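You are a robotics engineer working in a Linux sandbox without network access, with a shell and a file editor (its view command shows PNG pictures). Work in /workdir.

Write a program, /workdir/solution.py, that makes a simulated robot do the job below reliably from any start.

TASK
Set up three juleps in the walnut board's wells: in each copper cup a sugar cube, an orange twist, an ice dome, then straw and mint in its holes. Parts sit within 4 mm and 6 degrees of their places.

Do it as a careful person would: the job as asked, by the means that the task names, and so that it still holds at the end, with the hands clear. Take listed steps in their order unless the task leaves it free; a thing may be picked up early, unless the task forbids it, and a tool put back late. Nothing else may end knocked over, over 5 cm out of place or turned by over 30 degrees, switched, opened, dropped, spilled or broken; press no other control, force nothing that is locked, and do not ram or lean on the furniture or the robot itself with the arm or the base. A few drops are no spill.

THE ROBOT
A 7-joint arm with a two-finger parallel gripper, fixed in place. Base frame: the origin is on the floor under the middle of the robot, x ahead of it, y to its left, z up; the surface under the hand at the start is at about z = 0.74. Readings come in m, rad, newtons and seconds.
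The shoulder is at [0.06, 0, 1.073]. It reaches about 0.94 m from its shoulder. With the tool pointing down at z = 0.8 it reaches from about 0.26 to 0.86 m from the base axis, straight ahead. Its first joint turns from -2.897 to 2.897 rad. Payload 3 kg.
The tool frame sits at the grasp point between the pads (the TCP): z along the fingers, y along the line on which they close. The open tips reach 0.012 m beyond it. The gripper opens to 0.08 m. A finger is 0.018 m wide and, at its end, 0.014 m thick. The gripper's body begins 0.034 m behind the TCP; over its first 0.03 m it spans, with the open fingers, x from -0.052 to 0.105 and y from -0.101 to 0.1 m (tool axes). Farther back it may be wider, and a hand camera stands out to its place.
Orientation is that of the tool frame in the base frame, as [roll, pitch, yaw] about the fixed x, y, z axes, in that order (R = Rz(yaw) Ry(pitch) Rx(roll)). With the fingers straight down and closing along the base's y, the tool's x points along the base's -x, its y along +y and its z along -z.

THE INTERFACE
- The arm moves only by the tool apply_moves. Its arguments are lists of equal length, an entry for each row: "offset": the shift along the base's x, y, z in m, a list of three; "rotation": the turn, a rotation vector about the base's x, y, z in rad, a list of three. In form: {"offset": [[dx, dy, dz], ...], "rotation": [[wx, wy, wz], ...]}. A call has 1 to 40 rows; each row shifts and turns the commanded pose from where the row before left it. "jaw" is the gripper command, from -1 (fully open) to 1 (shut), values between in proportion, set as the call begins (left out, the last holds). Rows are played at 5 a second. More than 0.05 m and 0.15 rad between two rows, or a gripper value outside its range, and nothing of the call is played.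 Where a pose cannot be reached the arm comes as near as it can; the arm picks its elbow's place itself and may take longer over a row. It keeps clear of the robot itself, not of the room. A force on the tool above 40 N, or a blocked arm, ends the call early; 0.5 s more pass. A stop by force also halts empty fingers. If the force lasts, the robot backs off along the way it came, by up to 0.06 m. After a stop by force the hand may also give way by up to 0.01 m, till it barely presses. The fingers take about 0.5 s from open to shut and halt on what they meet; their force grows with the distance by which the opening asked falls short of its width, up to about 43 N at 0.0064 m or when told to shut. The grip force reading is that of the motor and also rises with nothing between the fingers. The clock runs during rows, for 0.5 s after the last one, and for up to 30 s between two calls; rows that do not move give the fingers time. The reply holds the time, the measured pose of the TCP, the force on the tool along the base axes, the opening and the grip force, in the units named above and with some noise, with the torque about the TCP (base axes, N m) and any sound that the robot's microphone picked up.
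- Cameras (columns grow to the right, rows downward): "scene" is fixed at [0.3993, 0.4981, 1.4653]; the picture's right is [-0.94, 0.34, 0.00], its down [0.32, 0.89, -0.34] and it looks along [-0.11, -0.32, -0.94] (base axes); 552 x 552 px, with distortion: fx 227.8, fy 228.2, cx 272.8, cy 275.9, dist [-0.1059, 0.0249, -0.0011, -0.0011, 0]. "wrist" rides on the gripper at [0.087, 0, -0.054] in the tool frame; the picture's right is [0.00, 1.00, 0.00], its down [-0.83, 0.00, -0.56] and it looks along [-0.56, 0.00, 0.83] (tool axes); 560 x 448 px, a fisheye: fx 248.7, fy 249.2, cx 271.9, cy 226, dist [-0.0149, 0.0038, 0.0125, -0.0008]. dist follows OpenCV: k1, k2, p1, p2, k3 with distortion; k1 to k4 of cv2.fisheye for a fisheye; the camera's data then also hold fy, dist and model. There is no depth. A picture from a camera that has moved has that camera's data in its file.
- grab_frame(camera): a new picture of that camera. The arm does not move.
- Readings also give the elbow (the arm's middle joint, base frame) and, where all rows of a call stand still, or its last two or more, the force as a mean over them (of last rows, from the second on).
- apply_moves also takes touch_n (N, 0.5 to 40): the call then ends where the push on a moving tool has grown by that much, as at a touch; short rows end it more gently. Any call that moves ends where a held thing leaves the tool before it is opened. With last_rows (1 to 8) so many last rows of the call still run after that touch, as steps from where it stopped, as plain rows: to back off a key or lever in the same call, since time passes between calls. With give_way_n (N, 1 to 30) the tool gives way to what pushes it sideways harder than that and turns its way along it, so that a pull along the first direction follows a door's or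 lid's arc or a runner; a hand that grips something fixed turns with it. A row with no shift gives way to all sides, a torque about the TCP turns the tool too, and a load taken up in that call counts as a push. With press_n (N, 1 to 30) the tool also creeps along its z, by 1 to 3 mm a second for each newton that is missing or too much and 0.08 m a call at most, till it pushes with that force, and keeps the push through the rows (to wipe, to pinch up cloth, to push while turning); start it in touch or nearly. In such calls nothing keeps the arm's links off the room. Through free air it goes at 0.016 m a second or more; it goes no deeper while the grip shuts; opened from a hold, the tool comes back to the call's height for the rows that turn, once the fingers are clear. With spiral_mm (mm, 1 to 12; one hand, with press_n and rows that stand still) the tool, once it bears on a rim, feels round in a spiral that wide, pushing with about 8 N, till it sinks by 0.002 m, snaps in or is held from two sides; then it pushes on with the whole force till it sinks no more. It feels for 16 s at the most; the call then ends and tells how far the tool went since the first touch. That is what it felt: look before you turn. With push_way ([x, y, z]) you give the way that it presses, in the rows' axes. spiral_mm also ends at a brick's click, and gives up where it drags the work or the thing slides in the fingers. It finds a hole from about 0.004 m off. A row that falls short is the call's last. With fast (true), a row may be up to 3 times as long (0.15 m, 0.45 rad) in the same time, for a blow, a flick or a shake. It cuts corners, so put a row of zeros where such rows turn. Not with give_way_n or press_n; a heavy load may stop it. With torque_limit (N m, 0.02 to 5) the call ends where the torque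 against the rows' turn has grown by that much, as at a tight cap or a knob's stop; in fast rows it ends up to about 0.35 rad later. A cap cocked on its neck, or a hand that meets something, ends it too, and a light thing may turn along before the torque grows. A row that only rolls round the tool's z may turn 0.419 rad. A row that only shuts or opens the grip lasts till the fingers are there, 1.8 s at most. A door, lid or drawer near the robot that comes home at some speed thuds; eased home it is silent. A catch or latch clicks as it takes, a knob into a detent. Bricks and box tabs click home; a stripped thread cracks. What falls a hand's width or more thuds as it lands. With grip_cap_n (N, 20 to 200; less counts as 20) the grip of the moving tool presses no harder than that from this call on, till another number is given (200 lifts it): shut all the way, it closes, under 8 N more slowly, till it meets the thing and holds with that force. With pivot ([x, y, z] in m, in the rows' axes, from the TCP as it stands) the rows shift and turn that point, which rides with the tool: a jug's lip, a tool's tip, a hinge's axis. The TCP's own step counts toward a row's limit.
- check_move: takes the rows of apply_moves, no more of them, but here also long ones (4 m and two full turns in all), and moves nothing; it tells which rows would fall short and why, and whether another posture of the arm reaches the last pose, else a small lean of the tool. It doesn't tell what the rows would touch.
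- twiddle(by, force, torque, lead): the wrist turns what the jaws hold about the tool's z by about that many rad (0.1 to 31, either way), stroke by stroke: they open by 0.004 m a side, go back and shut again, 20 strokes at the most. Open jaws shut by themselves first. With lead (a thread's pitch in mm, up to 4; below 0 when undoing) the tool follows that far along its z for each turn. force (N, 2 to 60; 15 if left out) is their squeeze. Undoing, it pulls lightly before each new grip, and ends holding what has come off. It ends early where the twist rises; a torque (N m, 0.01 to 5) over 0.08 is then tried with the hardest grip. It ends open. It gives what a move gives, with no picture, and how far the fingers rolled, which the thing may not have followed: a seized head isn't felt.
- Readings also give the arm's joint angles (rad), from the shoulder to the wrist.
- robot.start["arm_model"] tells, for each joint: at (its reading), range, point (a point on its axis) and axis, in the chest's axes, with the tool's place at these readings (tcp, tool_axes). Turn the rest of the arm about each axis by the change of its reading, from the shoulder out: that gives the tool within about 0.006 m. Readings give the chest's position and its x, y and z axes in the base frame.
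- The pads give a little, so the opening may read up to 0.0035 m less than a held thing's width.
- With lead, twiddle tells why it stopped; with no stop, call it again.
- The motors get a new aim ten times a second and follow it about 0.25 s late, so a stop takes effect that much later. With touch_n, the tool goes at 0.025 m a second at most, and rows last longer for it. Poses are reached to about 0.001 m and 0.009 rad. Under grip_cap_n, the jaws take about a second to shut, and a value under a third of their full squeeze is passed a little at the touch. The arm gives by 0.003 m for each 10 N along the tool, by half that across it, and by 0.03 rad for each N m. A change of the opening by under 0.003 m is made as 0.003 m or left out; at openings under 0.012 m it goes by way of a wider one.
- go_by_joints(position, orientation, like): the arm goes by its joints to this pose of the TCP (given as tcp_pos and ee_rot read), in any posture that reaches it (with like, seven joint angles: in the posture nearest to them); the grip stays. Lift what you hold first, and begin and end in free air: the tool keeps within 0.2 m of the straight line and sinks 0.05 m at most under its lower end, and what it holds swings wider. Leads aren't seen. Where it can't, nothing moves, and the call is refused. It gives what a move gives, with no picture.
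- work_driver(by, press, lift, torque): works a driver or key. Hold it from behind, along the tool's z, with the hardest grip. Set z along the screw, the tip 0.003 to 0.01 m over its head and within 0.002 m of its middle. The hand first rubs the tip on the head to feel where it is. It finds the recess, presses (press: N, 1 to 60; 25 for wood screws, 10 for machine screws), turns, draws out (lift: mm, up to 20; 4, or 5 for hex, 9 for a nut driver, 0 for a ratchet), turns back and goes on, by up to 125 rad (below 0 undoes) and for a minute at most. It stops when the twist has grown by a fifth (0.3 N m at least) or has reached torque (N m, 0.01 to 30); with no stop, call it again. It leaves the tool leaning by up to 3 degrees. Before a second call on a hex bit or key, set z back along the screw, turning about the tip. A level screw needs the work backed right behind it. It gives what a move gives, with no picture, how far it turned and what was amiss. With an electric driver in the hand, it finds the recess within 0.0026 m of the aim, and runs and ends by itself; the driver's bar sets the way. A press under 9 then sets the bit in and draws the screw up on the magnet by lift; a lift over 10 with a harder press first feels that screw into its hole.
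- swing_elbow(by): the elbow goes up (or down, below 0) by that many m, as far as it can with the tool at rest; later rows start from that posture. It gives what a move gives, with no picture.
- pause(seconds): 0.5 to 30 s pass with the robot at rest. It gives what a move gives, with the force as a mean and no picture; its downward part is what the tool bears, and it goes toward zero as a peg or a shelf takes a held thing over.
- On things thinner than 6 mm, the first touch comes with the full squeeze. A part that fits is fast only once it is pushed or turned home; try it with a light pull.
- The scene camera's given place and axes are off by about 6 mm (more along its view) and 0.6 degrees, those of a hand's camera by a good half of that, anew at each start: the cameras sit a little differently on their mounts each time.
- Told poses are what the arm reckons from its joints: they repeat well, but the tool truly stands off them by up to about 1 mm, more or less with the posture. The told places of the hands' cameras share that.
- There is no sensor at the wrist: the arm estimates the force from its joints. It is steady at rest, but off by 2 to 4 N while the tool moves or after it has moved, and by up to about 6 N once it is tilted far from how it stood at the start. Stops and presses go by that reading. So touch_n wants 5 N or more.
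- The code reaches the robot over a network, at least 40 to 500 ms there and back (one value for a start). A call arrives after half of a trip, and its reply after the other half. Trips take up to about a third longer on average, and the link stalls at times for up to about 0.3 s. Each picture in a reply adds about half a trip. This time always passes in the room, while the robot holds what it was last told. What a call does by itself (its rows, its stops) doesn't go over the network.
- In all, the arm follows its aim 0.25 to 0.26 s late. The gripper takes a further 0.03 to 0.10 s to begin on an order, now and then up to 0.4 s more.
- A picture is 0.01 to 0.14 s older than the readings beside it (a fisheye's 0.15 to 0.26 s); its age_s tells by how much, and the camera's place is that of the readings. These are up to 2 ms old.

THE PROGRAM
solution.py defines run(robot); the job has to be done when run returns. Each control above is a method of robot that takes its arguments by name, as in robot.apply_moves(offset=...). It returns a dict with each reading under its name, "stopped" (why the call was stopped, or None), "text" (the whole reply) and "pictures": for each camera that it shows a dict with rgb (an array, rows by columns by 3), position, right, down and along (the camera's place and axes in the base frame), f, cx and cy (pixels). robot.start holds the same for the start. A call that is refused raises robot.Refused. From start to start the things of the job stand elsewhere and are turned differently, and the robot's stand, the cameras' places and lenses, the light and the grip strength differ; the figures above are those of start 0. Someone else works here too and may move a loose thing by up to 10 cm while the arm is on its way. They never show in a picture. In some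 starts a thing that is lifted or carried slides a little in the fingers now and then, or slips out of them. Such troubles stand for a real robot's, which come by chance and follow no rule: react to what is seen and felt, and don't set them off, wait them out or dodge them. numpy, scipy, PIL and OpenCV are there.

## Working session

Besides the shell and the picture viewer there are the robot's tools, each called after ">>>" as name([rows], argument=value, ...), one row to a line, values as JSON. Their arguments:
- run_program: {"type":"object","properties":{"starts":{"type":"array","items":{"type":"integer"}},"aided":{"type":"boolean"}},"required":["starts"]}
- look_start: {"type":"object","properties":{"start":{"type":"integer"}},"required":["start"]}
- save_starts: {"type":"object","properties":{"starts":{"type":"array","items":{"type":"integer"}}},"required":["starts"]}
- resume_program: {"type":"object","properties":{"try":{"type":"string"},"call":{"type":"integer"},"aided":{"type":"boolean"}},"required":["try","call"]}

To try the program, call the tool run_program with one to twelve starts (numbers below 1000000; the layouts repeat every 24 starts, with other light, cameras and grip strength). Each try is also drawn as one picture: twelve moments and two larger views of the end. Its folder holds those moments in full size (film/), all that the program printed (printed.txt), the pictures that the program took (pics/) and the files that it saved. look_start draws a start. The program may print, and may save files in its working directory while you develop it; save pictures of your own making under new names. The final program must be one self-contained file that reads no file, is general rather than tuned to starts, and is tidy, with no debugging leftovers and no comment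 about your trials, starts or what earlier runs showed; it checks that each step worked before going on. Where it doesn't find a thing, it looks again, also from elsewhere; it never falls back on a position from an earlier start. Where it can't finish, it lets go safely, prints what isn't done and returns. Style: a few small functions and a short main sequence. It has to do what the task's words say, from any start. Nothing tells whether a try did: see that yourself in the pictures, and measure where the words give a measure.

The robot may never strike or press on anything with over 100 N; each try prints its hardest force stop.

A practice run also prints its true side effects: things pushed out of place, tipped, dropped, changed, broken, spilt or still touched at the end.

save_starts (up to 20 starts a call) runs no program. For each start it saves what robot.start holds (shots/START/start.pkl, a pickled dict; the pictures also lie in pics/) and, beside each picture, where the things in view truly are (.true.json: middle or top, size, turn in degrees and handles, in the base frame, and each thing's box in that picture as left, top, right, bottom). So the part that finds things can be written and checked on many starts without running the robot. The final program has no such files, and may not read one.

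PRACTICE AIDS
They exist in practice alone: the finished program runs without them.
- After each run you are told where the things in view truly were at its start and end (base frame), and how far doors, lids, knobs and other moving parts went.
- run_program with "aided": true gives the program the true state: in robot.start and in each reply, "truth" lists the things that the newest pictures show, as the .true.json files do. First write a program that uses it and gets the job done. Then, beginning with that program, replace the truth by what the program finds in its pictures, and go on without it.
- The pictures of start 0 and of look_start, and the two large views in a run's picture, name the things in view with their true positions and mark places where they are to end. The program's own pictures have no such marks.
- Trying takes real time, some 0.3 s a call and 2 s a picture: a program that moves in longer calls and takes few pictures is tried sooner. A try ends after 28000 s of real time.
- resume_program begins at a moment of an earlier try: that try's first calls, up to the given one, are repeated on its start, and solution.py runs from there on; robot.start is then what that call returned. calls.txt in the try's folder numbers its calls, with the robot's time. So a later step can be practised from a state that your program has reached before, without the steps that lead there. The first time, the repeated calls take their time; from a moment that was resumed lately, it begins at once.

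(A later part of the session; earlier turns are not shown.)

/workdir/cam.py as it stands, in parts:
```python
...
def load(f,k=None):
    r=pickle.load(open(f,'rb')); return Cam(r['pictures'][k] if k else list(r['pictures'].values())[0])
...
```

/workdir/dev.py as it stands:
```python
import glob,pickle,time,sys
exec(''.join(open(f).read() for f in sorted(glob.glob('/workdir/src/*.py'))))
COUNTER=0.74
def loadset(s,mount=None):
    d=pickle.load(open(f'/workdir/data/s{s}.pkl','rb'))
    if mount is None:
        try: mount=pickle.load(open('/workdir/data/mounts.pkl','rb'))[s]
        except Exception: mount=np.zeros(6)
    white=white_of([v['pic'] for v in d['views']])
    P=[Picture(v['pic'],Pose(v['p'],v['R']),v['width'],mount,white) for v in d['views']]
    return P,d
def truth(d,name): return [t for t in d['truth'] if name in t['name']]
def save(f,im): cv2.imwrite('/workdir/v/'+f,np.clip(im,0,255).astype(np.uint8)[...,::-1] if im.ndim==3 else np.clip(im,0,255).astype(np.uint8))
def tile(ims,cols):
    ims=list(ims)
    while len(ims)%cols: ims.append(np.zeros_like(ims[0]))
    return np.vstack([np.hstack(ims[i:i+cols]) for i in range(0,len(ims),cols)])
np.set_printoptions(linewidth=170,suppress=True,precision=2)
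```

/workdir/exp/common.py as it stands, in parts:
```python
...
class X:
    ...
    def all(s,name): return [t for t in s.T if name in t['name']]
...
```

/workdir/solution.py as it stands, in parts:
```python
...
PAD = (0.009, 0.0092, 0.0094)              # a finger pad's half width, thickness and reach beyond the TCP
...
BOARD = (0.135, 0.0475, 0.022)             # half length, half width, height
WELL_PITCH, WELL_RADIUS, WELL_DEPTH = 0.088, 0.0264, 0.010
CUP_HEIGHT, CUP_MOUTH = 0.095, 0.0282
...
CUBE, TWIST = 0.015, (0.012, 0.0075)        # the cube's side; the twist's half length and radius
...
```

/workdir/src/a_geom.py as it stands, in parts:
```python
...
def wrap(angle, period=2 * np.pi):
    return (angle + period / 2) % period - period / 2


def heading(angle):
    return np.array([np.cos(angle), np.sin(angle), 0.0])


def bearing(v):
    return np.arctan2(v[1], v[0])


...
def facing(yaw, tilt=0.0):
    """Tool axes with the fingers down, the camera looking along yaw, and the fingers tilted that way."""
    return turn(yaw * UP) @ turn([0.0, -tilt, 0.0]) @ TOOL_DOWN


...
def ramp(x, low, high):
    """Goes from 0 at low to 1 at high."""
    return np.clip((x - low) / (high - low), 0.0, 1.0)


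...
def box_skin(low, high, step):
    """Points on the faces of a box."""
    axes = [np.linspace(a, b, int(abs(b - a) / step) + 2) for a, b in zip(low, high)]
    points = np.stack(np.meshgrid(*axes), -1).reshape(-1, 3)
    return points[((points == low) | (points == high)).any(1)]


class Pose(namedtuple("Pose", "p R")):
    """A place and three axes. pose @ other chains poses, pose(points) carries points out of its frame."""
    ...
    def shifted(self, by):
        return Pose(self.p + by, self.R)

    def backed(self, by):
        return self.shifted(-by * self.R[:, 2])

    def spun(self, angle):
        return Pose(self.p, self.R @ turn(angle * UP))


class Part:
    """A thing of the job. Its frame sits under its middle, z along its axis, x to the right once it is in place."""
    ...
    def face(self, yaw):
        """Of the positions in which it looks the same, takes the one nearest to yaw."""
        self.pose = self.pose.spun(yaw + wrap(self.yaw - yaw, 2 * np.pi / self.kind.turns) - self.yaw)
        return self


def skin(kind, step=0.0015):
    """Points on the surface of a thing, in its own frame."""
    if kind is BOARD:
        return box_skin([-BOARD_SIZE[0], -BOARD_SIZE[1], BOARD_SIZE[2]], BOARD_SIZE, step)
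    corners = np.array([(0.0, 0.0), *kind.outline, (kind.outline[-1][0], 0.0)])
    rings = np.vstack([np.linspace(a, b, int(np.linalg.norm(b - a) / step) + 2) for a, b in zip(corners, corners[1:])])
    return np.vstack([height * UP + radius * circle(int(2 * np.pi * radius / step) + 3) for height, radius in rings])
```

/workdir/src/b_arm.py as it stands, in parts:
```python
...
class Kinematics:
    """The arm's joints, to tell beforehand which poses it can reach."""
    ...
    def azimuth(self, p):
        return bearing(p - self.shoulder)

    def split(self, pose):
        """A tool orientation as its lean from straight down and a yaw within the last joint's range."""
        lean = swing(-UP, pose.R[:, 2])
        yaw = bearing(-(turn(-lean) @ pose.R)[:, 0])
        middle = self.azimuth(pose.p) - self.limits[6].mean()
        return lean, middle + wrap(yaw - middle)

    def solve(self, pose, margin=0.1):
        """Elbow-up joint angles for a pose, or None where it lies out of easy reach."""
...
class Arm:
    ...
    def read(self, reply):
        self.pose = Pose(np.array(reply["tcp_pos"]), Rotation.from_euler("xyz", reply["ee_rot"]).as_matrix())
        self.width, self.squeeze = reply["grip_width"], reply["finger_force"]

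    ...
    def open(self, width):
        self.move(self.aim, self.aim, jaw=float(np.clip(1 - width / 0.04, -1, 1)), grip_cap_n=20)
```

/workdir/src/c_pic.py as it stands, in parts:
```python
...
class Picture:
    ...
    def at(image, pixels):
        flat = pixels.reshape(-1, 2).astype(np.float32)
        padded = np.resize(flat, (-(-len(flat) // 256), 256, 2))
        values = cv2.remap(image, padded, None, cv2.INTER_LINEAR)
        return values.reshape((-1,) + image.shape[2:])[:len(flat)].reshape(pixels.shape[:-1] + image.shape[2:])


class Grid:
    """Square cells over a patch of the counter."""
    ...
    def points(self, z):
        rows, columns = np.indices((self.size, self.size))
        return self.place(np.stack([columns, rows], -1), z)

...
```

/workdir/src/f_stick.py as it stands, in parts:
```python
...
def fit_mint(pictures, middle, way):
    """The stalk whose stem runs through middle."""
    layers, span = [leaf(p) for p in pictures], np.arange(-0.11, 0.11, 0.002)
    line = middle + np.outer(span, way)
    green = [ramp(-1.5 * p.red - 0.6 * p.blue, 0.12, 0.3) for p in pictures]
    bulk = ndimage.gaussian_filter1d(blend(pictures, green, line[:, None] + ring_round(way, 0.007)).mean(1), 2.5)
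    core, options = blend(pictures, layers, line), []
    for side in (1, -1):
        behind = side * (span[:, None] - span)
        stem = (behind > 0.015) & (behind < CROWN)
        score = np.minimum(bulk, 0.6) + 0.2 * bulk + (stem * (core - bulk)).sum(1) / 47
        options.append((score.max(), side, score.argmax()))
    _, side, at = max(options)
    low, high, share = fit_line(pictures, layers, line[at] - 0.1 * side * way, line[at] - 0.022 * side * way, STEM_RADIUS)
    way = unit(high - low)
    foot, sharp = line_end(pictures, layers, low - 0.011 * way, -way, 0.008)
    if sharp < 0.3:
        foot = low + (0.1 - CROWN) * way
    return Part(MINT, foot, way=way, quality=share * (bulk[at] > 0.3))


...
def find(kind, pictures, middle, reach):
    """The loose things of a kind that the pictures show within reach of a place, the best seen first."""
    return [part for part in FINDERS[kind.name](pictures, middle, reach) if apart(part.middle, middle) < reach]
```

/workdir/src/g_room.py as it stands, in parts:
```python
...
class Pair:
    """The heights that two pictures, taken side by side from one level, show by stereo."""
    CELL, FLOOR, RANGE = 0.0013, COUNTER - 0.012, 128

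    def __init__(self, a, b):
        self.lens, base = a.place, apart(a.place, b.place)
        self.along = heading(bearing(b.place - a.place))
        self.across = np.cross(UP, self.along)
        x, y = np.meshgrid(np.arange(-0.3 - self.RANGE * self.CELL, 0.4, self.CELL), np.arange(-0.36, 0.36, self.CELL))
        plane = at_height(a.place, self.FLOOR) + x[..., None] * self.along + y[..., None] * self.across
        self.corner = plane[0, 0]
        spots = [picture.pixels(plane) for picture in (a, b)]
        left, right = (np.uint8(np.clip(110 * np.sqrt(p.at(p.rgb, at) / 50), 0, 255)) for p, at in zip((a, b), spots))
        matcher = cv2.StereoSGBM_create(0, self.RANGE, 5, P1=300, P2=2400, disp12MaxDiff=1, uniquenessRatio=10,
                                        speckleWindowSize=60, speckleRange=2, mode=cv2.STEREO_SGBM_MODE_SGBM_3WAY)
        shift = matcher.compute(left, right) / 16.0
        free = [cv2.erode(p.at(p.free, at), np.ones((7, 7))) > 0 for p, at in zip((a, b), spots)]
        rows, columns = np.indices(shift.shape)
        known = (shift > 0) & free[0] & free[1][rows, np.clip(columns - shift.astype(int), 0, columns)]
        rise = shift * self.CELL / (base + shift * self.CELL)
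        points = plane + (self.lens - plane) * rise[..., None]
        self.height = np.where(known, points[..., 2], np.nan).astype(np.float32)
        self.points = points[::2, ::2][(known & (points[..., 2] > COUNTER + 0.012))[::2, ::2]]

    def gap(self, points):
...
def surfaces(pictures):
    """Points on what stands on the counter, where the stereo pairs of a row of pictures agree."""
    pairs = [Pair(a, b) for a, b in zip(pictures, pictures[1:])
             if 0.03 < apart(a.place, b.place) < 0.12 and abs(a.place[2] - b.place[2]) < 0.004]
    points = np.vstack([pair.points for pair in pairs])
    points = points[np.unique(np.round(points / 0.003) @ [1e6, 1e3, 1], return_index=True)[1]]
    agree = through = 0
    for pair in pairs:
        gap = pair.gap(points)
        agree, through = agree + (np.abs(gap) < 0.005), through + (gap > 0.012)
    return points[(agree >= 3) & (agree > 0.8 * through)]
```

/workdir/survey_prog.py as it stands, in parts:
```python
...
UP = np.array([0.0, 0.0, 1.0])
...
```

```bash
cd /workdir && python - <<'E'
s=open('/workdir/src/g_room.py').read()
s=s.replace("CELL, FLOOR, RANGE","CELL, LEVEL, RANGE").replace("self.FLOOR","self.LEVEL")
s=s.replace('''        self.points = points[::2, ::2][(known & (points[..., 2] > COUNTER + 0.012))[::2, ::2]]
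''','''        raised = points[..., 2] > COUNTER + 0.012
        self.points = np.vstack([points[::2, ::2][(known & raised)[::2, ::2]],
                                 points[::12, ::12][(known & ~raised)[::12, ::12]]])
''').replace('"""Points on what stands on the counter, where','"""Points on the counter and on what stands there, where')
s+='''

def with_cards(points, middle, far):
    """Carries the leaning cards at the back on up to their tops, which lie too near the camera for stereo."""
    cards = points[((points - middle) @ far > 0.15) & (points[:, 2] > COUNTER + 0.045)][::3]
    slope = UP + np.tan(np.radians(30)) * far
    return np.vstack([points] + [(cards + rise * slope)[cards[:, 2] + rise < 1.01] for rise in np.arange(0, 0.22, 0.01)])


def hand_skin(width):
    """Points on the fingers, the gripper's body, the camera and the wrist, in the tool frame."""
    boxes = [([-0.021, -0.102, -0.044], [0.021, 0.102, -0.034], 0.005),
             ([-0.032, -0.104, -0.1], [0.032, 0.104, -0.042], 0.006),
             ([-0.052, -0.021, -0.085], [0.11, 0.021, -0.041], 0.006),
             ([-0.06, -0.06, -0.29], [0.06, 0.06, -0.1], 0.015)]
    for side in (-1, 1):
        for back, front, thick in ((0.002, FINGERTIP, 0.015), (-0.01, 0.002, 0.02), (-0.034, -0.01, 0.026)):
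            boxes.append(([-PAD[0], side * width / 2, back], [PAD[0], side * (width / 2 + thick), front], 0.004))
    return np.vstack([box_skin(*box) for box in boxes])


class Relief:
    """The height of everything on the counter, to keep the hand and its load clear of it."""
    MARGINS = (0.0, 0.003, 0.006, 0.010, 0.016)
    FINES = (12.0, 3.0, 1.2, 0.5, 0.2)

    def __init__(self, points, parts, middle):
        self.grid = Grid(middle, 0.8, 0.002)
        low = points[:, 2] < COUNTER + 0.012
        self.counter = cv2.morphologyEx(self.drawn(points), cv2.MORPH_CLOSE, self.disc(0.02)) > 0
        own = cv2.dilate(self.drawn(np.vstack([part.pose(skin(part.kind)) for part in parts])), self.disc(0.011))
        self.fixed = cv2.dilate(self.drawn(points[~low & (points[:, 2] > own[self.cells(points)] + 0.008)]), np.ones((2, 2)))
        self.stand(parts)

    def disc(self, radius):
        size = 2 * int(np.ceil(radius / self.grid.cell)) + 1
        return cv2.getStructuringElement(cv2.MORPH_ELLIPSE, (size, size))

    def cells(self, points):
        cells = np.clip(np.round(self.grid.cells(points)).astype(int), 0, self.grid.size - 1)
        return cells[..., 1], cells[..., 0]

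    def drawn(self, points):
        image = np.zeros((self.grid.size, self.grid.size), np.float32)
        np.maximum.at(image, self.cells(points), points[:, 2].astype(np.float32))
        return image

    def stand(self, parts):
        """Takes these parts as standing among the fixed things."""
        heights = np.maximum(self.fixed, self.drawn(np.vstack([part.pose(skin(part.kind)) for part in parts])))
        self.ceilings = [cv2.dilate(heights, self.disc(margin)) + margin for margin in self.MARGINS]
        return self

    def fine(self, points):
        """A cost that grows as the points come near to anything, or to what stands above them."""
        if points[:, 2].min() < COUNTER + 0.001:
            return np.inf
        cells = self.cells(points)
        depths = [(ceiling[cells] - points[:, 2]).max() for ceiling in self.ceilings]
        return sum(fine * (0.3 + 0.7 * ramp(depth, 0, 0.015)) for fine, depth in zip(self.FINES, depths) if depth > 0)

    def headroom(self, points):
        """How far the points have to be raised to pass over everything."""
        return (np.maximum(self.ceilings[-1][self.cells(points)], COUNTER + 0.03) - points[:, 2]).max()
'''
open('/workdir/src/g_room.py','w').write(s)
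E
cat > src/h_plan.py <<'E'


# ------------------------------------------------------------------ choosing a grip

def grasp_on(kind, height, tilt, yaw):
    """The tool's pose in a part's frame. A stalk is taken near the fingertips, so that they clear the counter."""
    return Pose(height * UP, facing(yaw, tilt)).backed(0.005 if kind is MINT else 0.0)


class Planner:
    """Weighs tool poses by the room round the hand and by the arm's reach."""
    LIMIT = 9.0

    def __init__(self, joints, relief):
        self.joints, self.relief = joints, relief

    def cost(self, pose, hand):
        lean = np.arccos(np.clip(-pose.R[2, 2], -1, 1))
        if lean > 1.55:
            return np.inf
        return max(self.relief.fine(pose(hand)), self.relief.fine(pose.backed(0.04)(hand))) + 0.3 * lean ** 2

    def reaches(self, pose):
        inward = -0.02 * heading(self.joints.azimuth(pose.p))
        return all(self.joints.solve(near) is not None
                   for near in (pose, pose.backed(0.04), pose.shifted(0.05 * UP), pose.shifted(0.12 * UP + inward)))

    def costs(self, poses, opening):
        """The cost of each pose; those out of reach, and those much worse than the best, count as impossible."""
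        hand = hand_skin(opening)
        costs, best = np.array([self.cost(pose, hand) for pose in poses]), np.inf
        for k in np.argsort(costs):
            if costs[k] < min(self.LIMIT, best + 4) and self.reaches(poses[k]):
                best = min(best, costs[k])
            else:
                costs[k] = np.inf
        return costs

    def release(self, kind, seat, grasp):
        """The tool's pose for letting go of a part over its seat, with the fingertips just clear of a cup's rim."""
        pose = seat @ grasp
        if kind in (CUBE, TWIST, DOME):
            rim = seat.p[2] - kind.seat[2] + CUP_HEIGHT
            return pose.shifted(UP * (rim + 0.0015 - pose([[x, 0, FINGERTIP] for x in (-PAD[0], PAD[0])])[:, 2].min()))
        return pose.shifted(UP * {STRAW.name: 0.002, MINT.name: 0.03}.get(kind.name, 0.0))

    def grasp(self, part, seat, at_pick, at_seat):
        """The best grasp of a part and the turn of its seat that goes with it, each with the cost, given what
        else stands there at either end."""
        kind = part.kind
        yaws = np.arange(kind.sides) * 2 * np.pi / kind.sides
        grasps = [[grasp_on(kind, *grip, yaw) for yaw in yaws] for grip in kind.grips]
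        self.relief.stand(at_pick)
        picks = [self.costs([part.pose @ grasp for grasp in row], kind.opening) for row in grasps]
        self.relief.stand(at_seat)
        spin = np.abs(wrap(yaws[:, None] - yaws))
        alike = np.abs(wrap(spin, 2 * np.pi / kind.turns)) < 1e-6
        turning = np.where(alike, 0.05 * spin if kind.turns == ROUND else 2.0 * (spin > 0.1), np.inf)
        best = np.inf, None, 0.0
        for rank, (row, pick) in enumerate(zip(grasps, picks)):
            if pick.min() + 0.1 * rank < best[0]:
                put = self.costs([self.release(kind, seat, grasp) for grasp in row], kind.opening)
                total = pick[:, None] + put + turning + 0.1 * rank
                i, j = np.unravel_index(total.argmin(), total.shape)
                if total[i, j] < best[0]:
                    best = total[i, j], row[i], yaws[j] - yaws[i]
        return best
E
cat > t13.py <<'E'
from dev import *
import os
def scene(s):
    f=f'/workdir/data/scene{s}.pkl'
    if os.path.exists(f): d=pickle.load(open(f,'rb'))
    else:
        P,d0=loadset(s); o,n=d0['o'],d0['n']; mid=o-0.1*heading(n)-0.03*heading(n+np.pi/2)
        parts=[(k.name,f.pose.p,f.pose.R) for k in KINDS for f in find(k,P[7:],mid,0.45)[:3]]
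        d=dict(o=o,n=n,parts=parts,points=surfaces(P[7:]),start={k:v for k,v in d0['start'].items() if k!='pictures'}); pickle.dump(d,open(f,'wb'))
    parts=[]
    for name,p,R in d['parts']:
        q=Part([k for k in KINDS if k.name==name][0],p); q.pose=Pose(p,R); parts.append(q)
    return d,parts
KINDS=(BOARD,CUP,CUBE,TWIST,DOME,STRAW,MINT)
if __name__=='__main__':
  for s in map(int,sys.argv[1:]):
    d,parts=scene(s); o,n=d['o'],d['n']; K=Kinematics(d['start']); t=time.time()
    rel=Relief(with_cards(d['points'],o,heading(n)),parts,o); pl=Planner(K,rel)
    board=parts[0].face(n-np.pi/2); loose=parts[1:]; placed=[]; J=[{} for _ in range(3)]; print(s)
    for kind in KINDS[1:]:
        txt=''
        for k in range(3):
            host={CUP.name:board,STRAW.name:J[k].get(DOME.name),MINT.name:J[k].get(DOME.name)}.get(kind.name) or J[k][CUP.name]
            seat=host.pose@Pose(np.array(kind.seat)+(kind is CUP)*np.array([(k-1)*WELL_PITCH,0,0]),np.eye(3))
            opts=[]
            for p in loose:
                if p.kind is kind:
                    if kind.turns in(2,4): p.face(n-np.pi/2)
                    others=[board]+[q for q in loose+placed if q is not p]
                    opts.append((*pl.grasp(p,seat,others,[q for q in others if q is not host or kind in (CUP,STRAW,MINT)]),p))
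            if not opts: continue
            c,g,spin,p=min(opts,key=lambda x:x[0]); loose.remove(p)
            if g is None: txt+=' | NONE at %s'%np.round([(p.middle-o)@heading(n+np.pi/2),(p.middle-o)@heading(n)],2)
            else:
                a=p.pose@g; b=seat.spun(spin)@g
                txt+=' | %.1f tilt %.2f pick yaw %.0f put yaw %.0f'%(c,np.arccos(-g.R[2,2])*-np.sign(g.R[2,0]),np.degrees(wrap(K.split(a)[1]-n)),np.degrees(wrap(K.split(b)[1]-board.yaw-np.pi/2)))
            p.pose=seat; placed.append(p); J[k][kind.name]=p
        print('  %-12s'%kind.name,txt)
    print('  %.0fs'%(time.time()-t))
E
python t13.py 51 57 64 70
```

```text
51
  copper cup    | 0.1 tilt -0.00 pick yaw -47 put yaw -90 | 0.3 tilt -0.00 pick yaw 88 put yaw 45 | 1.0 tilt 0.20 pick yaw 58 put yaw 45
  sugar cube    | NONE at [-0.21 -0.1 ] | NONE at [-0.22 -0.05] | NONE at [-0.21 -0.14]
  orange twist  | NONE at [-0.25 -0.15] | NONE at [-0.26 -0.06] | NONE at [-0.26 -0.1 ]
  ice dome      | 0.1 tilt 0.15 pick yaw 135 put yaw 135 | 0.1 tilt 0.15 pick yaw 135 put yaw 135 | 0.2 tilt -0.15 pick yaw 45 put yaw 45
  straw         | 0.4 tilt 0.40 pick yaw -47 put yaw -90 | 0.6 tilt 0.40 pick yaw -17 put yaw -60 | 0.7 tilt 0.60 pick yaw -2 put yaw 0
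  mint stalk    | NONE at [-0.08 -0.25] | NONE at [-0.02  0.1 ] | 5.4 tilt 1.05 pick yaw -77 put yaw 90
  18s
57
  copper cup    | 0.0 tilt -0.00 pick yaw -28 put yaw -75 | 0.4 tilt -0.00 pick yaw -43 put yaw -90 | 1.7 tilt -0.40 pick yaw 137 put yaw -45
  sugar cube    | NONE at [-0.23 -0.08] | NONE at [-0.22 -0.03] | NONE at [-0.23 -0.13]
  orange twist  | 4.2 tilt -0.00 pick yaw -94 put yaw -90 | 4.5 tilt -0.00 pick yaw -88 put yaw -90 | NONE at [-0.27 -0.03]
  ice dome      | 0.0 tilt -0.00 pick yaw -90 put yaw -90 | 0.0 tilt -0.00 pick yaw -90 put yaw -90 | 0.0 tilt -0.00 pick yaw -90 put yaw -90
  straw         | 0.0 tilt -0.00 pick yaw -43 put yaw -90 | 0.0 tilt -0.00 pick yaw -43 put yaw -90 | 0.0 tilt -0.00 pick yaw -43 put yaw -90
  mint stalk    | NONE at [-0.07  0.11] | NONE at [-0.21 -0.25] | NONE at [-0.22  0.11]
  13s
64
  copper cup    | 0.1 tilt -0.00 pick yaw 0 put yaw -90 | 0.4 tilt -0.00 pick yaw 0 put yaw -90 | 0.9 tilt -0.00 pick yaw 165 put yaw 75
  sugar cube    | NONE at [-0.13 -0.25] | NONE at [-0.15 -0.21] | NONE at [-0.18 -0.17]
  orange twist  | NONE at [-0.19 -0.24] | NONE at [-0.16 -0.27] | NONE at [-0.21 -0.2 ]
  ice dome      | 0.0 tilt -0.00 pick yaw -90 put yaw -90 | 0.0 tilt -0.00 pick yaw 60 put yaw 60 | 0.0 tilt -0.00 pick yaw -60 put yaw -60
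  straw         | 0.0 tilt -0.00 pick yaw 45 put yaw -45 | 0.0 tilt -0.00 pick yaw 0 put yaw -90 | 0.0 tilt -0.00 pick yaw 0 put yaw -90
  mint stalk    | NONE at [-0.29 -0.28] | NONE at [-0.06  0.11] | NONE at [-0.08  0.09]
  13s
70
  copper cup    | 0.2 tilt 0.20 pick yaw -31 put yaw -120 | 0.1 tilt -0.00 pick yaw 14 put yaw -75 | 0.9 tilt -0.00 pick yaw -1 put yaw -90
  sugar cube    | NONE at [-0.24 -0.01] | NONE at [-0.24 -0.06] | NONE at [-0.23 -0.1 ]
  orange twist  | NONE at [-0.28 -0.11] | NONE at [-0.28 -0.01] | NONE at [-0.28 -0.06]
  ice dome      | 0.1 tilt 0.15 pick yaw 45 put yaw 45 | 0.0 tilt -0.00 pick yaw 60 put yaw 60 | 0.0 tilt -0.00 pick yaw -60 put yaw -60
  straw         | 0.0 tilt -0.00 pick yaw 44 put yaw -45 | 0.0 tilt -0.00 pick yaw -1 put yaw -90 | 0.0 tilt -0.00 pick yaw -1 put yaw -90
  mint stalk    | NONE at [-0.12 -0.18] | NONE at [-0.02  0.08] | 5.4 tilt 0.85 pick yaw 44 put yaw 90
  14s
```

```bash
cd /workdir && python - <<'E'
s=open('/workdir/src/g_room.py').read()
s=s.replace('''        self.fixed = cv2.dilate(self.drawn(points[~low & (points[:, 2] > own[self.cells(points)] + 0.008)]), np.ones((2, 2)))
''','''        dish = self.drawn(np.array([part.pose(0.02 * UP) for part in parts if part.kind in (CUBE, TWIST)]).reshape(-1, 3))
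        own = np.maximum(own + 0.008, cv2.dilate(dish, self.disc(0.045)))
        self.fixed = cv2.dilate(self.drawn(points[~low & (points[:, 2] > own[self.cells(points)])]), np.ones((2, 2)))
''')
open('/workdir/src/g_room.py','w').write(s)
s=open('/workdir/src/f_stick.py').read()
s=s.replace("return Part(MINT, foot, way=way,","return Part(MINT, foot, bearing(way), way,")
open('/workdir/src/f_stick.py','w').write(s)
E
rm data/scene*; cat > t14.py <<'E'
from t13 import *
ims=[]
for s in map(int,sys.argv[1:]):
    d,parts=scene(s); o,n=d['o'],d['n']; K=Kinematics(d['start'])
    rel=Relief(with_cards(d['points'],o,heading(n)),parts,o); pl=Planner(K,rel); v=heading(n); u=heading(n+np.pi/2)
    V,U=np.meshgrid(0.34-np.arange(0,0.76,0.001),0.45-np.arange(0,0.9,0.001),indexing='ij'); c=rel.cells(o+U[...,None]*u+V[...,None]*v)
    H=rel.ceilings[0][c]; im=cv2.applyColorMap(np.uint8(np.clip((H-0.74)/0.14,0,1)**0.6*255),cv2.COLORMAP_TURBO)[...,::-1].astype(np.float32); im[(H<0.7)&rel.counter[c]]=90
    ims.append(im)
    for p in parts:
        if p.kind is MINT:
            rel.stand([q for q in parts if q is not p and q.kind in (MINT,BOARD)]); hand=hand_skin(MINT.opening)
            print(s,np.round([(p.foot-o)@u,(p.foot-o)@v,p.foot[2]],4),'dir %.0f tilt %.1f'%(np.degrees(wrap(bearing(p.way)-n)),np.degrees(np.arccos(p.way[2]))))
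            for grip in MINT.grips[:3]:
                poses=[p.pose@grasp_on(MINT,*grip,np.pi+a) for a in np.radians([-20,-15,-10,-5,0,5,10,15,20])]
                print('    ',np.array([pl.cost(q,hand) for q in poses]),'low %.4f'%poses[4](hand)[:,2].min())
save('a.png',tile(ims,2))
E
python t14.py 51 57 64 70
```

```text
51 [-0.04 -0.2   0.74] dir -137 tilt 83.2
     [inf inf inf inf inf inf inf inf inf] low 0.4784
     [inf inf inf inf inf inf inf inf inf] low 0.5088
     [inf inf inf inf inf inf inf inf inf] low 0.4588
51 [-0.08  0.13  0.74] dir 119 tilt 83.4
     [inf inf inf inf inf inf inf inf inf] low 0.4785
     [inf inf inf inf inf inf inf inf inf] low 0.5087
     [inf inf inf inf inf inf inf inf inf] low 0.4592
51 [-0.18 -0.29  0.74] dir -77 tilt 82.9
     [inf inf inf inf inf inf inf inf inf] low 0.4798
     [inf inf inf inf inf inf inf inf inf] low 0.5104
     [inf inf inf inf inf inf inf inf inf] low 0.4601
57 [-0.01  0.1   0.74] dir -85 tilt 83.3
     [inf inf inf inf inf inf inf inf inf] low 0.4782
     [inf inf inf inf inf inf inf inf inf] low 0.5085
     [inf inf inf inf inf inf inf inf inf] low 0.4587
57 [-0.24 -0.3   0.74] dir 31 tilt 82.9
     [inf inf inf inf inf inf inf inf inf] low 0.4792
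     [inf inf inf inf inf inf inf inf inf] low 0.5098
     [inf inf inf inf inf inf inf inf inf] low 0.4594
57 [-0.28  0.12  0.74] dir 95 tilt 81.9
     [inf inf inf inf inf inf inf inf inf] low 0.4833
     [inf inf inf inf inf inf inf inf inf] low 0.5147
     [inf inf inf inf inf inf inf inf inf] low 0.4625
64 [-0.31 -0.22  0.74] dir 164 tilt 82.9
     [inf inf inf inf inf inf inf inf inf] low 0.4786
     [inf inf inf inf inf inf inf inf inf] low 0.5093
     [inf inf inf inf inf inf inf inf inf] low 0.4588
64 [-0.    0.12  0.77] dir -98 tilt 98.1
     [inf inf inf inf inf inf inf inf inf] low 0.4638
     [inf inf inf inf inf inf inf inf inf] low 0.4809
     [inf inf inf inf inf inf inf inf inf] low 0.4585
64 [-0.04  0.04  0.75] dir -35 tilt 88.2
     [inf inf inf inf inf inf inf inf inf] low 0.4711
     [inf inf inf inf inf inf inf inf inf] low 0.4971
     [inf inf inf inf inf inf inf inf inf] low 0.4563
70 [-0.06 -0.16  0.74] dir -107 tilt 82.7
     [inf inf inf inf inf inf inf inf inf] low 0.4801
     [inf inf inf inf inf inf inf inf inf] low 0.5109
     [inf inf inf inf inf inf inf inf inf] low 0.4601
70 [0.03 0.05 0.74] dir -61 tilt 82.9
     [inf inf inf inf inf inf inf inf inf] low 0.4793
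     [inf inf inf inf inf inf inf inf inf] low 0.5099
     [inf inf inf inf inf inf inf inf inf] low 0.4595
70 [-0.26  0.06  0.75] dir -90 tilt 1.0
     [17.24 17.24 17.24 17.24 17.24 17.24 17.24 17.24 17.24] low 0.7577
     [ 8.43  8.48  9.78 11.84 11.   11.82 11.83 11.85 10.31] low 0.7737
     [17.38 17.38 17.38 17.38 17.38 17.38 17.38 17.38 17.38] low 0.7447
```

View /workdir/v/a.png

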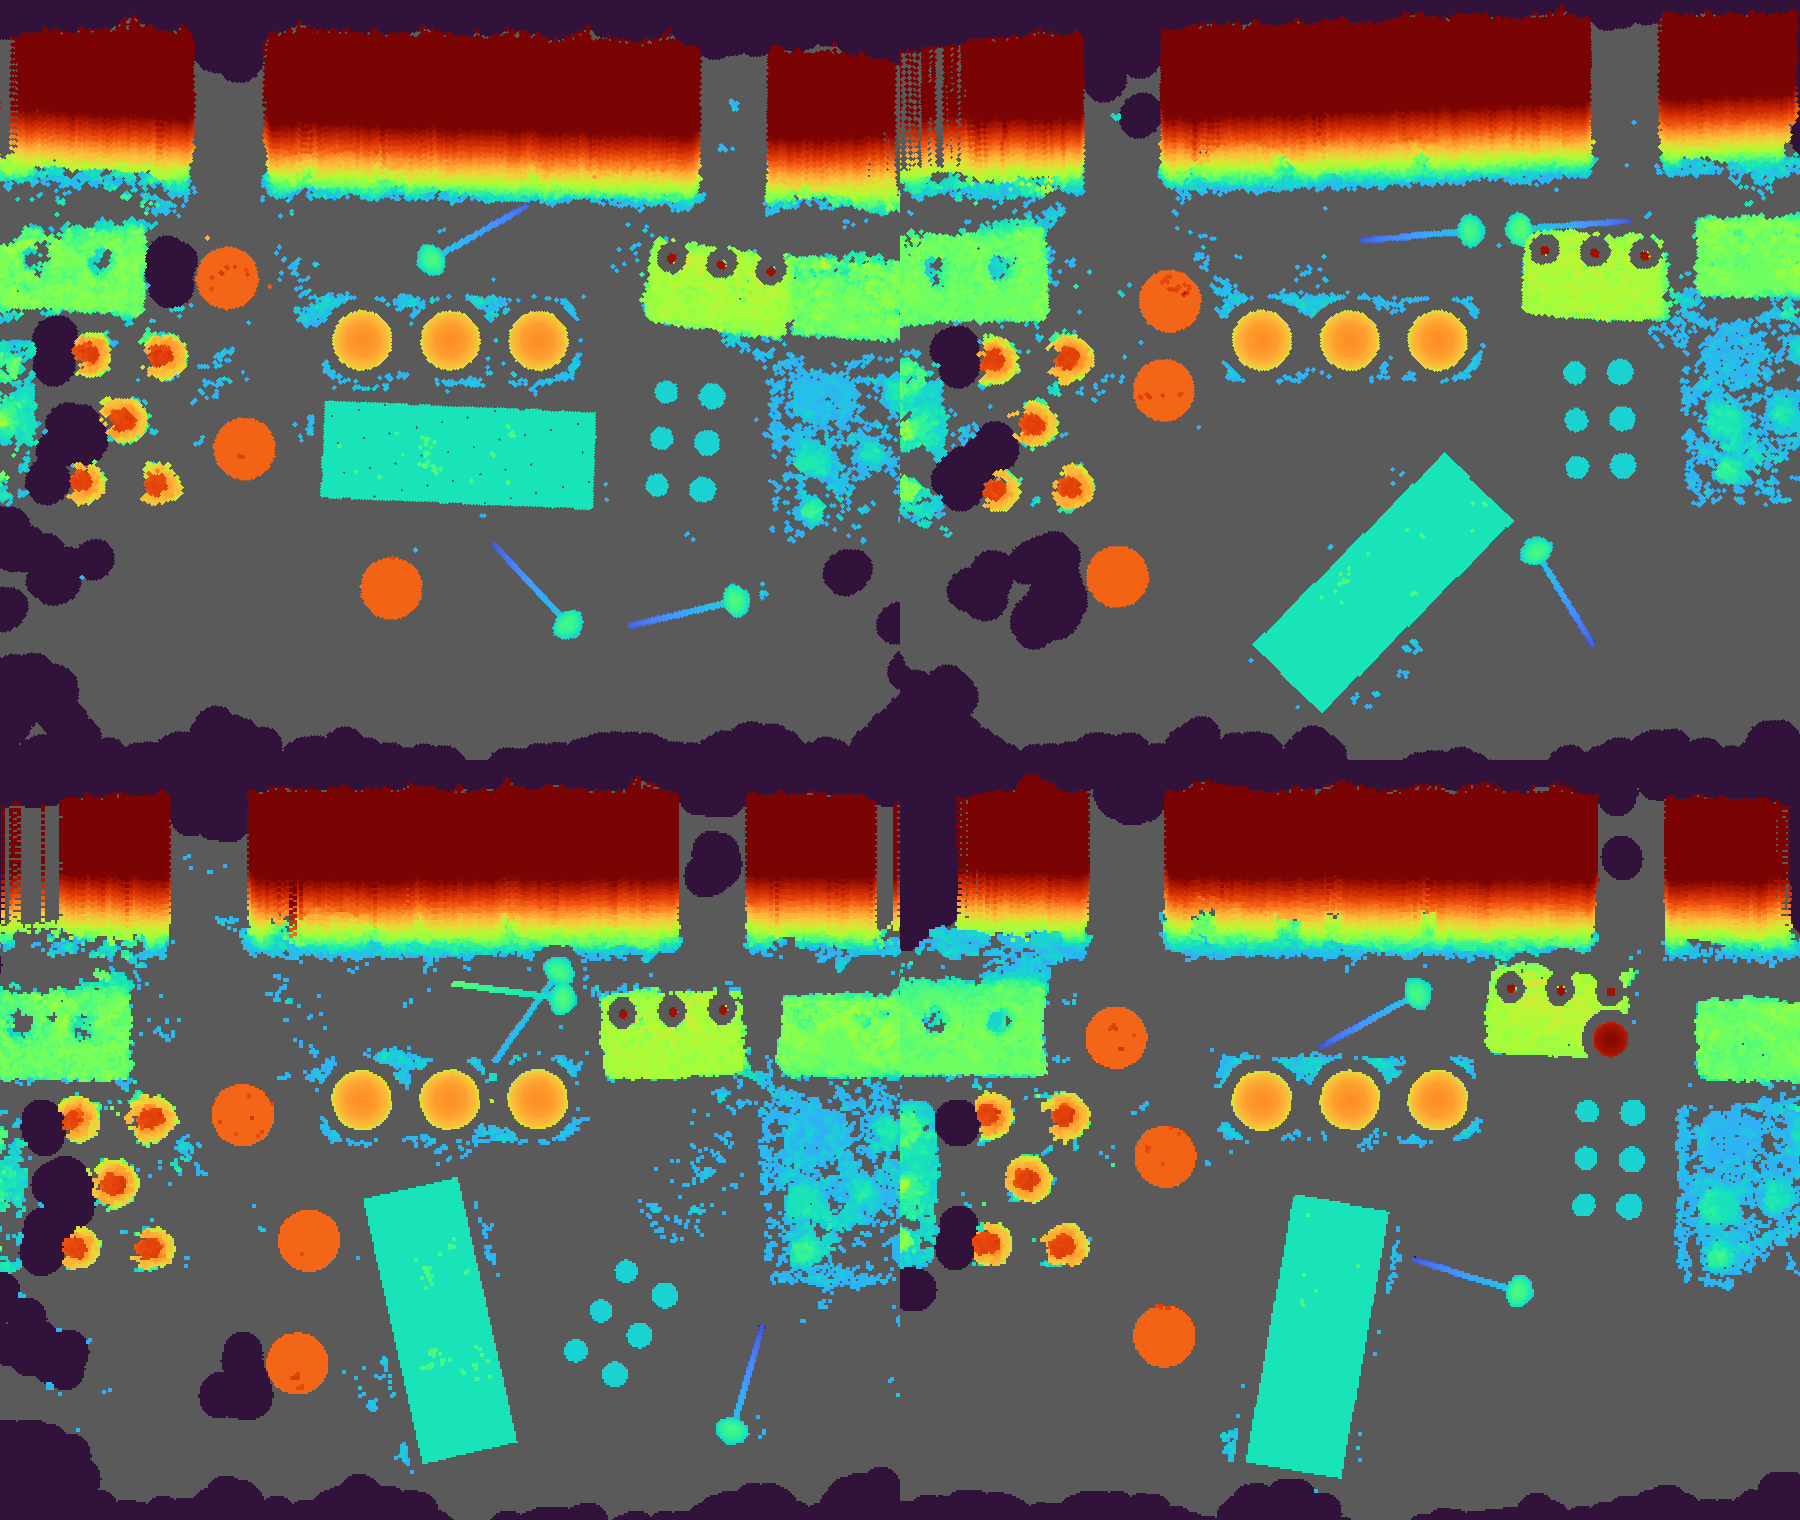

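```bash
cd /workdir && sed -i 's/low = points\[:, 2\] < COUNTER + 0.012/low = points[:, 2] < COUNTER + 0.018/' src/g_room.py && sed -i 's/np.pi+a) for a/a) for a/' t14.py && python t14.py 51 57 64 70 && python t13.py 51 57 64 70 | grep -v -e cup -e dome -e straw
```

```text
51 [-0.04 -0.2   0.74] dir -137 tilt 83.2
     [inf inf inf inf inf inf inf inf inf] low 0.7408
     [inf inf inf inf inf inf inf inf inf] low 0.7395
     [ inf  inf  inf  inf 0.01  inf  inf  inf  inf] low 0.7426
51 [-0.08  0.13  0.74] dir 119 tilt 83.4
     [  inf   inf   inf   inf 16.95   inf   inf   inf   inf] low 0.7416
     [inf inf inf inf inf inf inf inf inf] low 0.7402
     [  inf   inf   inf 16.91 16.91 16.91   inf   inf   inf] low 0.7433
51 [-0.18 -0.29  0.74] dir -77 tilt 82.9
     [ inf  inf  inf  inf 0.05  inf  inf  inf  inf] low 0.7418
     [inf inf inf inf inf inf inf inf inf] low 0.7404
     [ inf  inf  inf 0.01 0.01 0.01  inf  inf  inf] low 0.7436
57 [-0.01  0.1   0.74] dir -85 tilt 83.3
     [inf inf inf inf inf inf inf inf inf] low 0.7409
     [inf inf inf inf inf inf inf inf inf] low 0.7395
     [  inf   inf   inf   inf 16.91   inf   inf   inf   inf] low 0.7427
57 [-0.24 -0.3   0.74] dir 31 tilt 82.9
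     [ inf  inf  inf  inf 0.15  inf  inf  inf  inf] low 0.7412
     [inf inf inf inf inf inf inf inf inf] low 0.7398
     [ inf  inf  inf 0.09 0.01 0.01  inf  inf  inf] low 0.7430
57 [-0.28  0.12  0.74] dir 95 tilt 81.9
     [  inf   inf   inf   inf 16.94   inf   inf   inf   inf] low 0.7429
     [inf inf inf inf 17. inf inf inf inf] low 0.7414
     [  inf   inf   inf 16.91 16.91 16.91   inf   inf   inf] low 0.7448
64 [-0.31 -0.22  0.74] dir 164 tilt 82.9
     [inf inf inf inf inf inf inf inf inf] low 0.7405
     [inf inf inf inf inf inf inf inf inf] low 0.7391
     [ inf  inf  inf  inf 0.01  inf  inf  inf  inf] low 0.7423
64 [-0.    0.12  0.77] dir -98 tilt 98.1
     [  inf 17.05 17.04 17.03 17.03 17.03 17.04 17.05   inf] low 0.7490
     [  inf   inf 17.13 17.13 17.12 17.13 17.13   inf   inf] low 0.7492
     [17.   16.98 16.97 16.97 16.96 16.97 16.97 16.98 14.43] low 0.7492
64 [-0.04  0.04  0.75] dir -35 tilt 88.2
     [  inf   inf   inf 16.97 16.97 16.97   inf   inf   inf] low 0.7433
     [  inf   inf   inf   inf 17.04   inf   inf   inf   inf] low 0.7425
     [  inf   inf   inf 16.93 16.93 16.93   inf   inf   inf] low 0.7446
70 [-0.06 -0.16  0.74] dir -107 tilt 82.7
     [ inf  inf  inf  inf 0.05  inf  inf  inf  inf] low 0.7415
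     [inf inf inf inf inf inf inf inf inf] low 0.7400
     [ inf  inf  inf 0.01 0.01 0.01  inf  inf  inf] low 0.7433
70 [0.03 0.05 0.74] dir -61 tilt 82.9
     [  inf   inf   inf   inf 16.95   inf   inf   inf   inf] low 0.7412
     [inf inf inf inf inf inf inf inf inf] low 0.7397
     [  inf   inf   inf 16.91 16.91 16.91   inf   inf   inf] low 0.7430
70 [-0.26  0.06  0.75] dir -90 tilt 1.0
     [17.22 17.22 17.22 17.22 17.22 17.22 17.22 17.22 17.22] low 0.7610
     [14.95 14.97 14.58 14.85 14.84 13.11 12.6  12.42  3.43] low 0.7775
     [17.36 17.36 17.36 17.36 17.36 17.36 17.36 17.36 17.36] low 0.7474
51
  sugar cube    | 2.7 tilt -0.00 pick yaw 84 put yaw 90 | 2.7 tilt -0.00 pick yaw 98 put yaw 90 | 0.1 tilt -0.00 pick yaw 91 put yaw 90
  orange twist  | 3.0 tilt -0.00 pick yaw -101 put yaw -90 | 3.0 tilt -0.00 pick yaw -92 put yaw -90 | 0.4 tilt -0.00 pick yaw -98 put yaw -90
  mint stalk    | NONE at [-0.08 -0.25] | NONE at [-0.02  0.1 ] | 5.4 tilt 1.05 pick yaw -77 put yaw 90
  18s
57
  sugar cube    | 2.7 tilt -0.00 pick yaw 92 put yaw 90 | 2.7 tilt -0.00 pick yaw -74 put yaw -90 | 0.8 tilt -0.00 pick yaw -81 put yaw -90
  orange twist  | 3.0 tilt -0.00 pick yaw -82 put yaw -90 | 3.0 tilt -0.00 pick yaw -88 put yaw -90 | 0.0 tilt -0.00 pick yaw -94 put yaw -90
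  mint stalk    | NONE at [-0.07  0.11] | NONE at [-0.21 -0.25] | NONE at [-0.22  0.11]
  12s
64
  sugar cube    | 2.7 tilt -0.00 pick yaw 65 put yaw 90 | 0.0 tilt -0.00 pick yaw 71 put yaw 90 | 0.7 tilt -0.00 pick yaw 58 put yaw 90
  orange twist  | 3.0 tilt -0.00 pick yaw 57 put yaw 90 | 0.0 tilt -0.00 pick yaw 63 put yaw 90 | 0.0 tilt -0.00 pick yaw -129 put yaw -90
  mint stalk    | NONE at [-0.29 -0.28] | NONE at [-0.06  0.11] | NONE at [-0.08  0.09]
  13s
70
  sugar cube    | NONE at [-0.24 -0.01] | 2.7 tilt -0.00 pick yaw -92 put yaw -90 | 3.2 tilt -0.00 pick yaw 6 put yaw 0
  orange twist  | 3.0 tilt -0.00 pick yaw -97 put yaw -90 | NONE at [-0.28 -0.01] | NONE at [-0.28 -0.06]
  mint stalk    | NONE at [-0.12 -0.18] | NONE at [-0.02  0.08] | 5.3 tilt 0.85 pick yaw 45 put yaw 90
  15s
```

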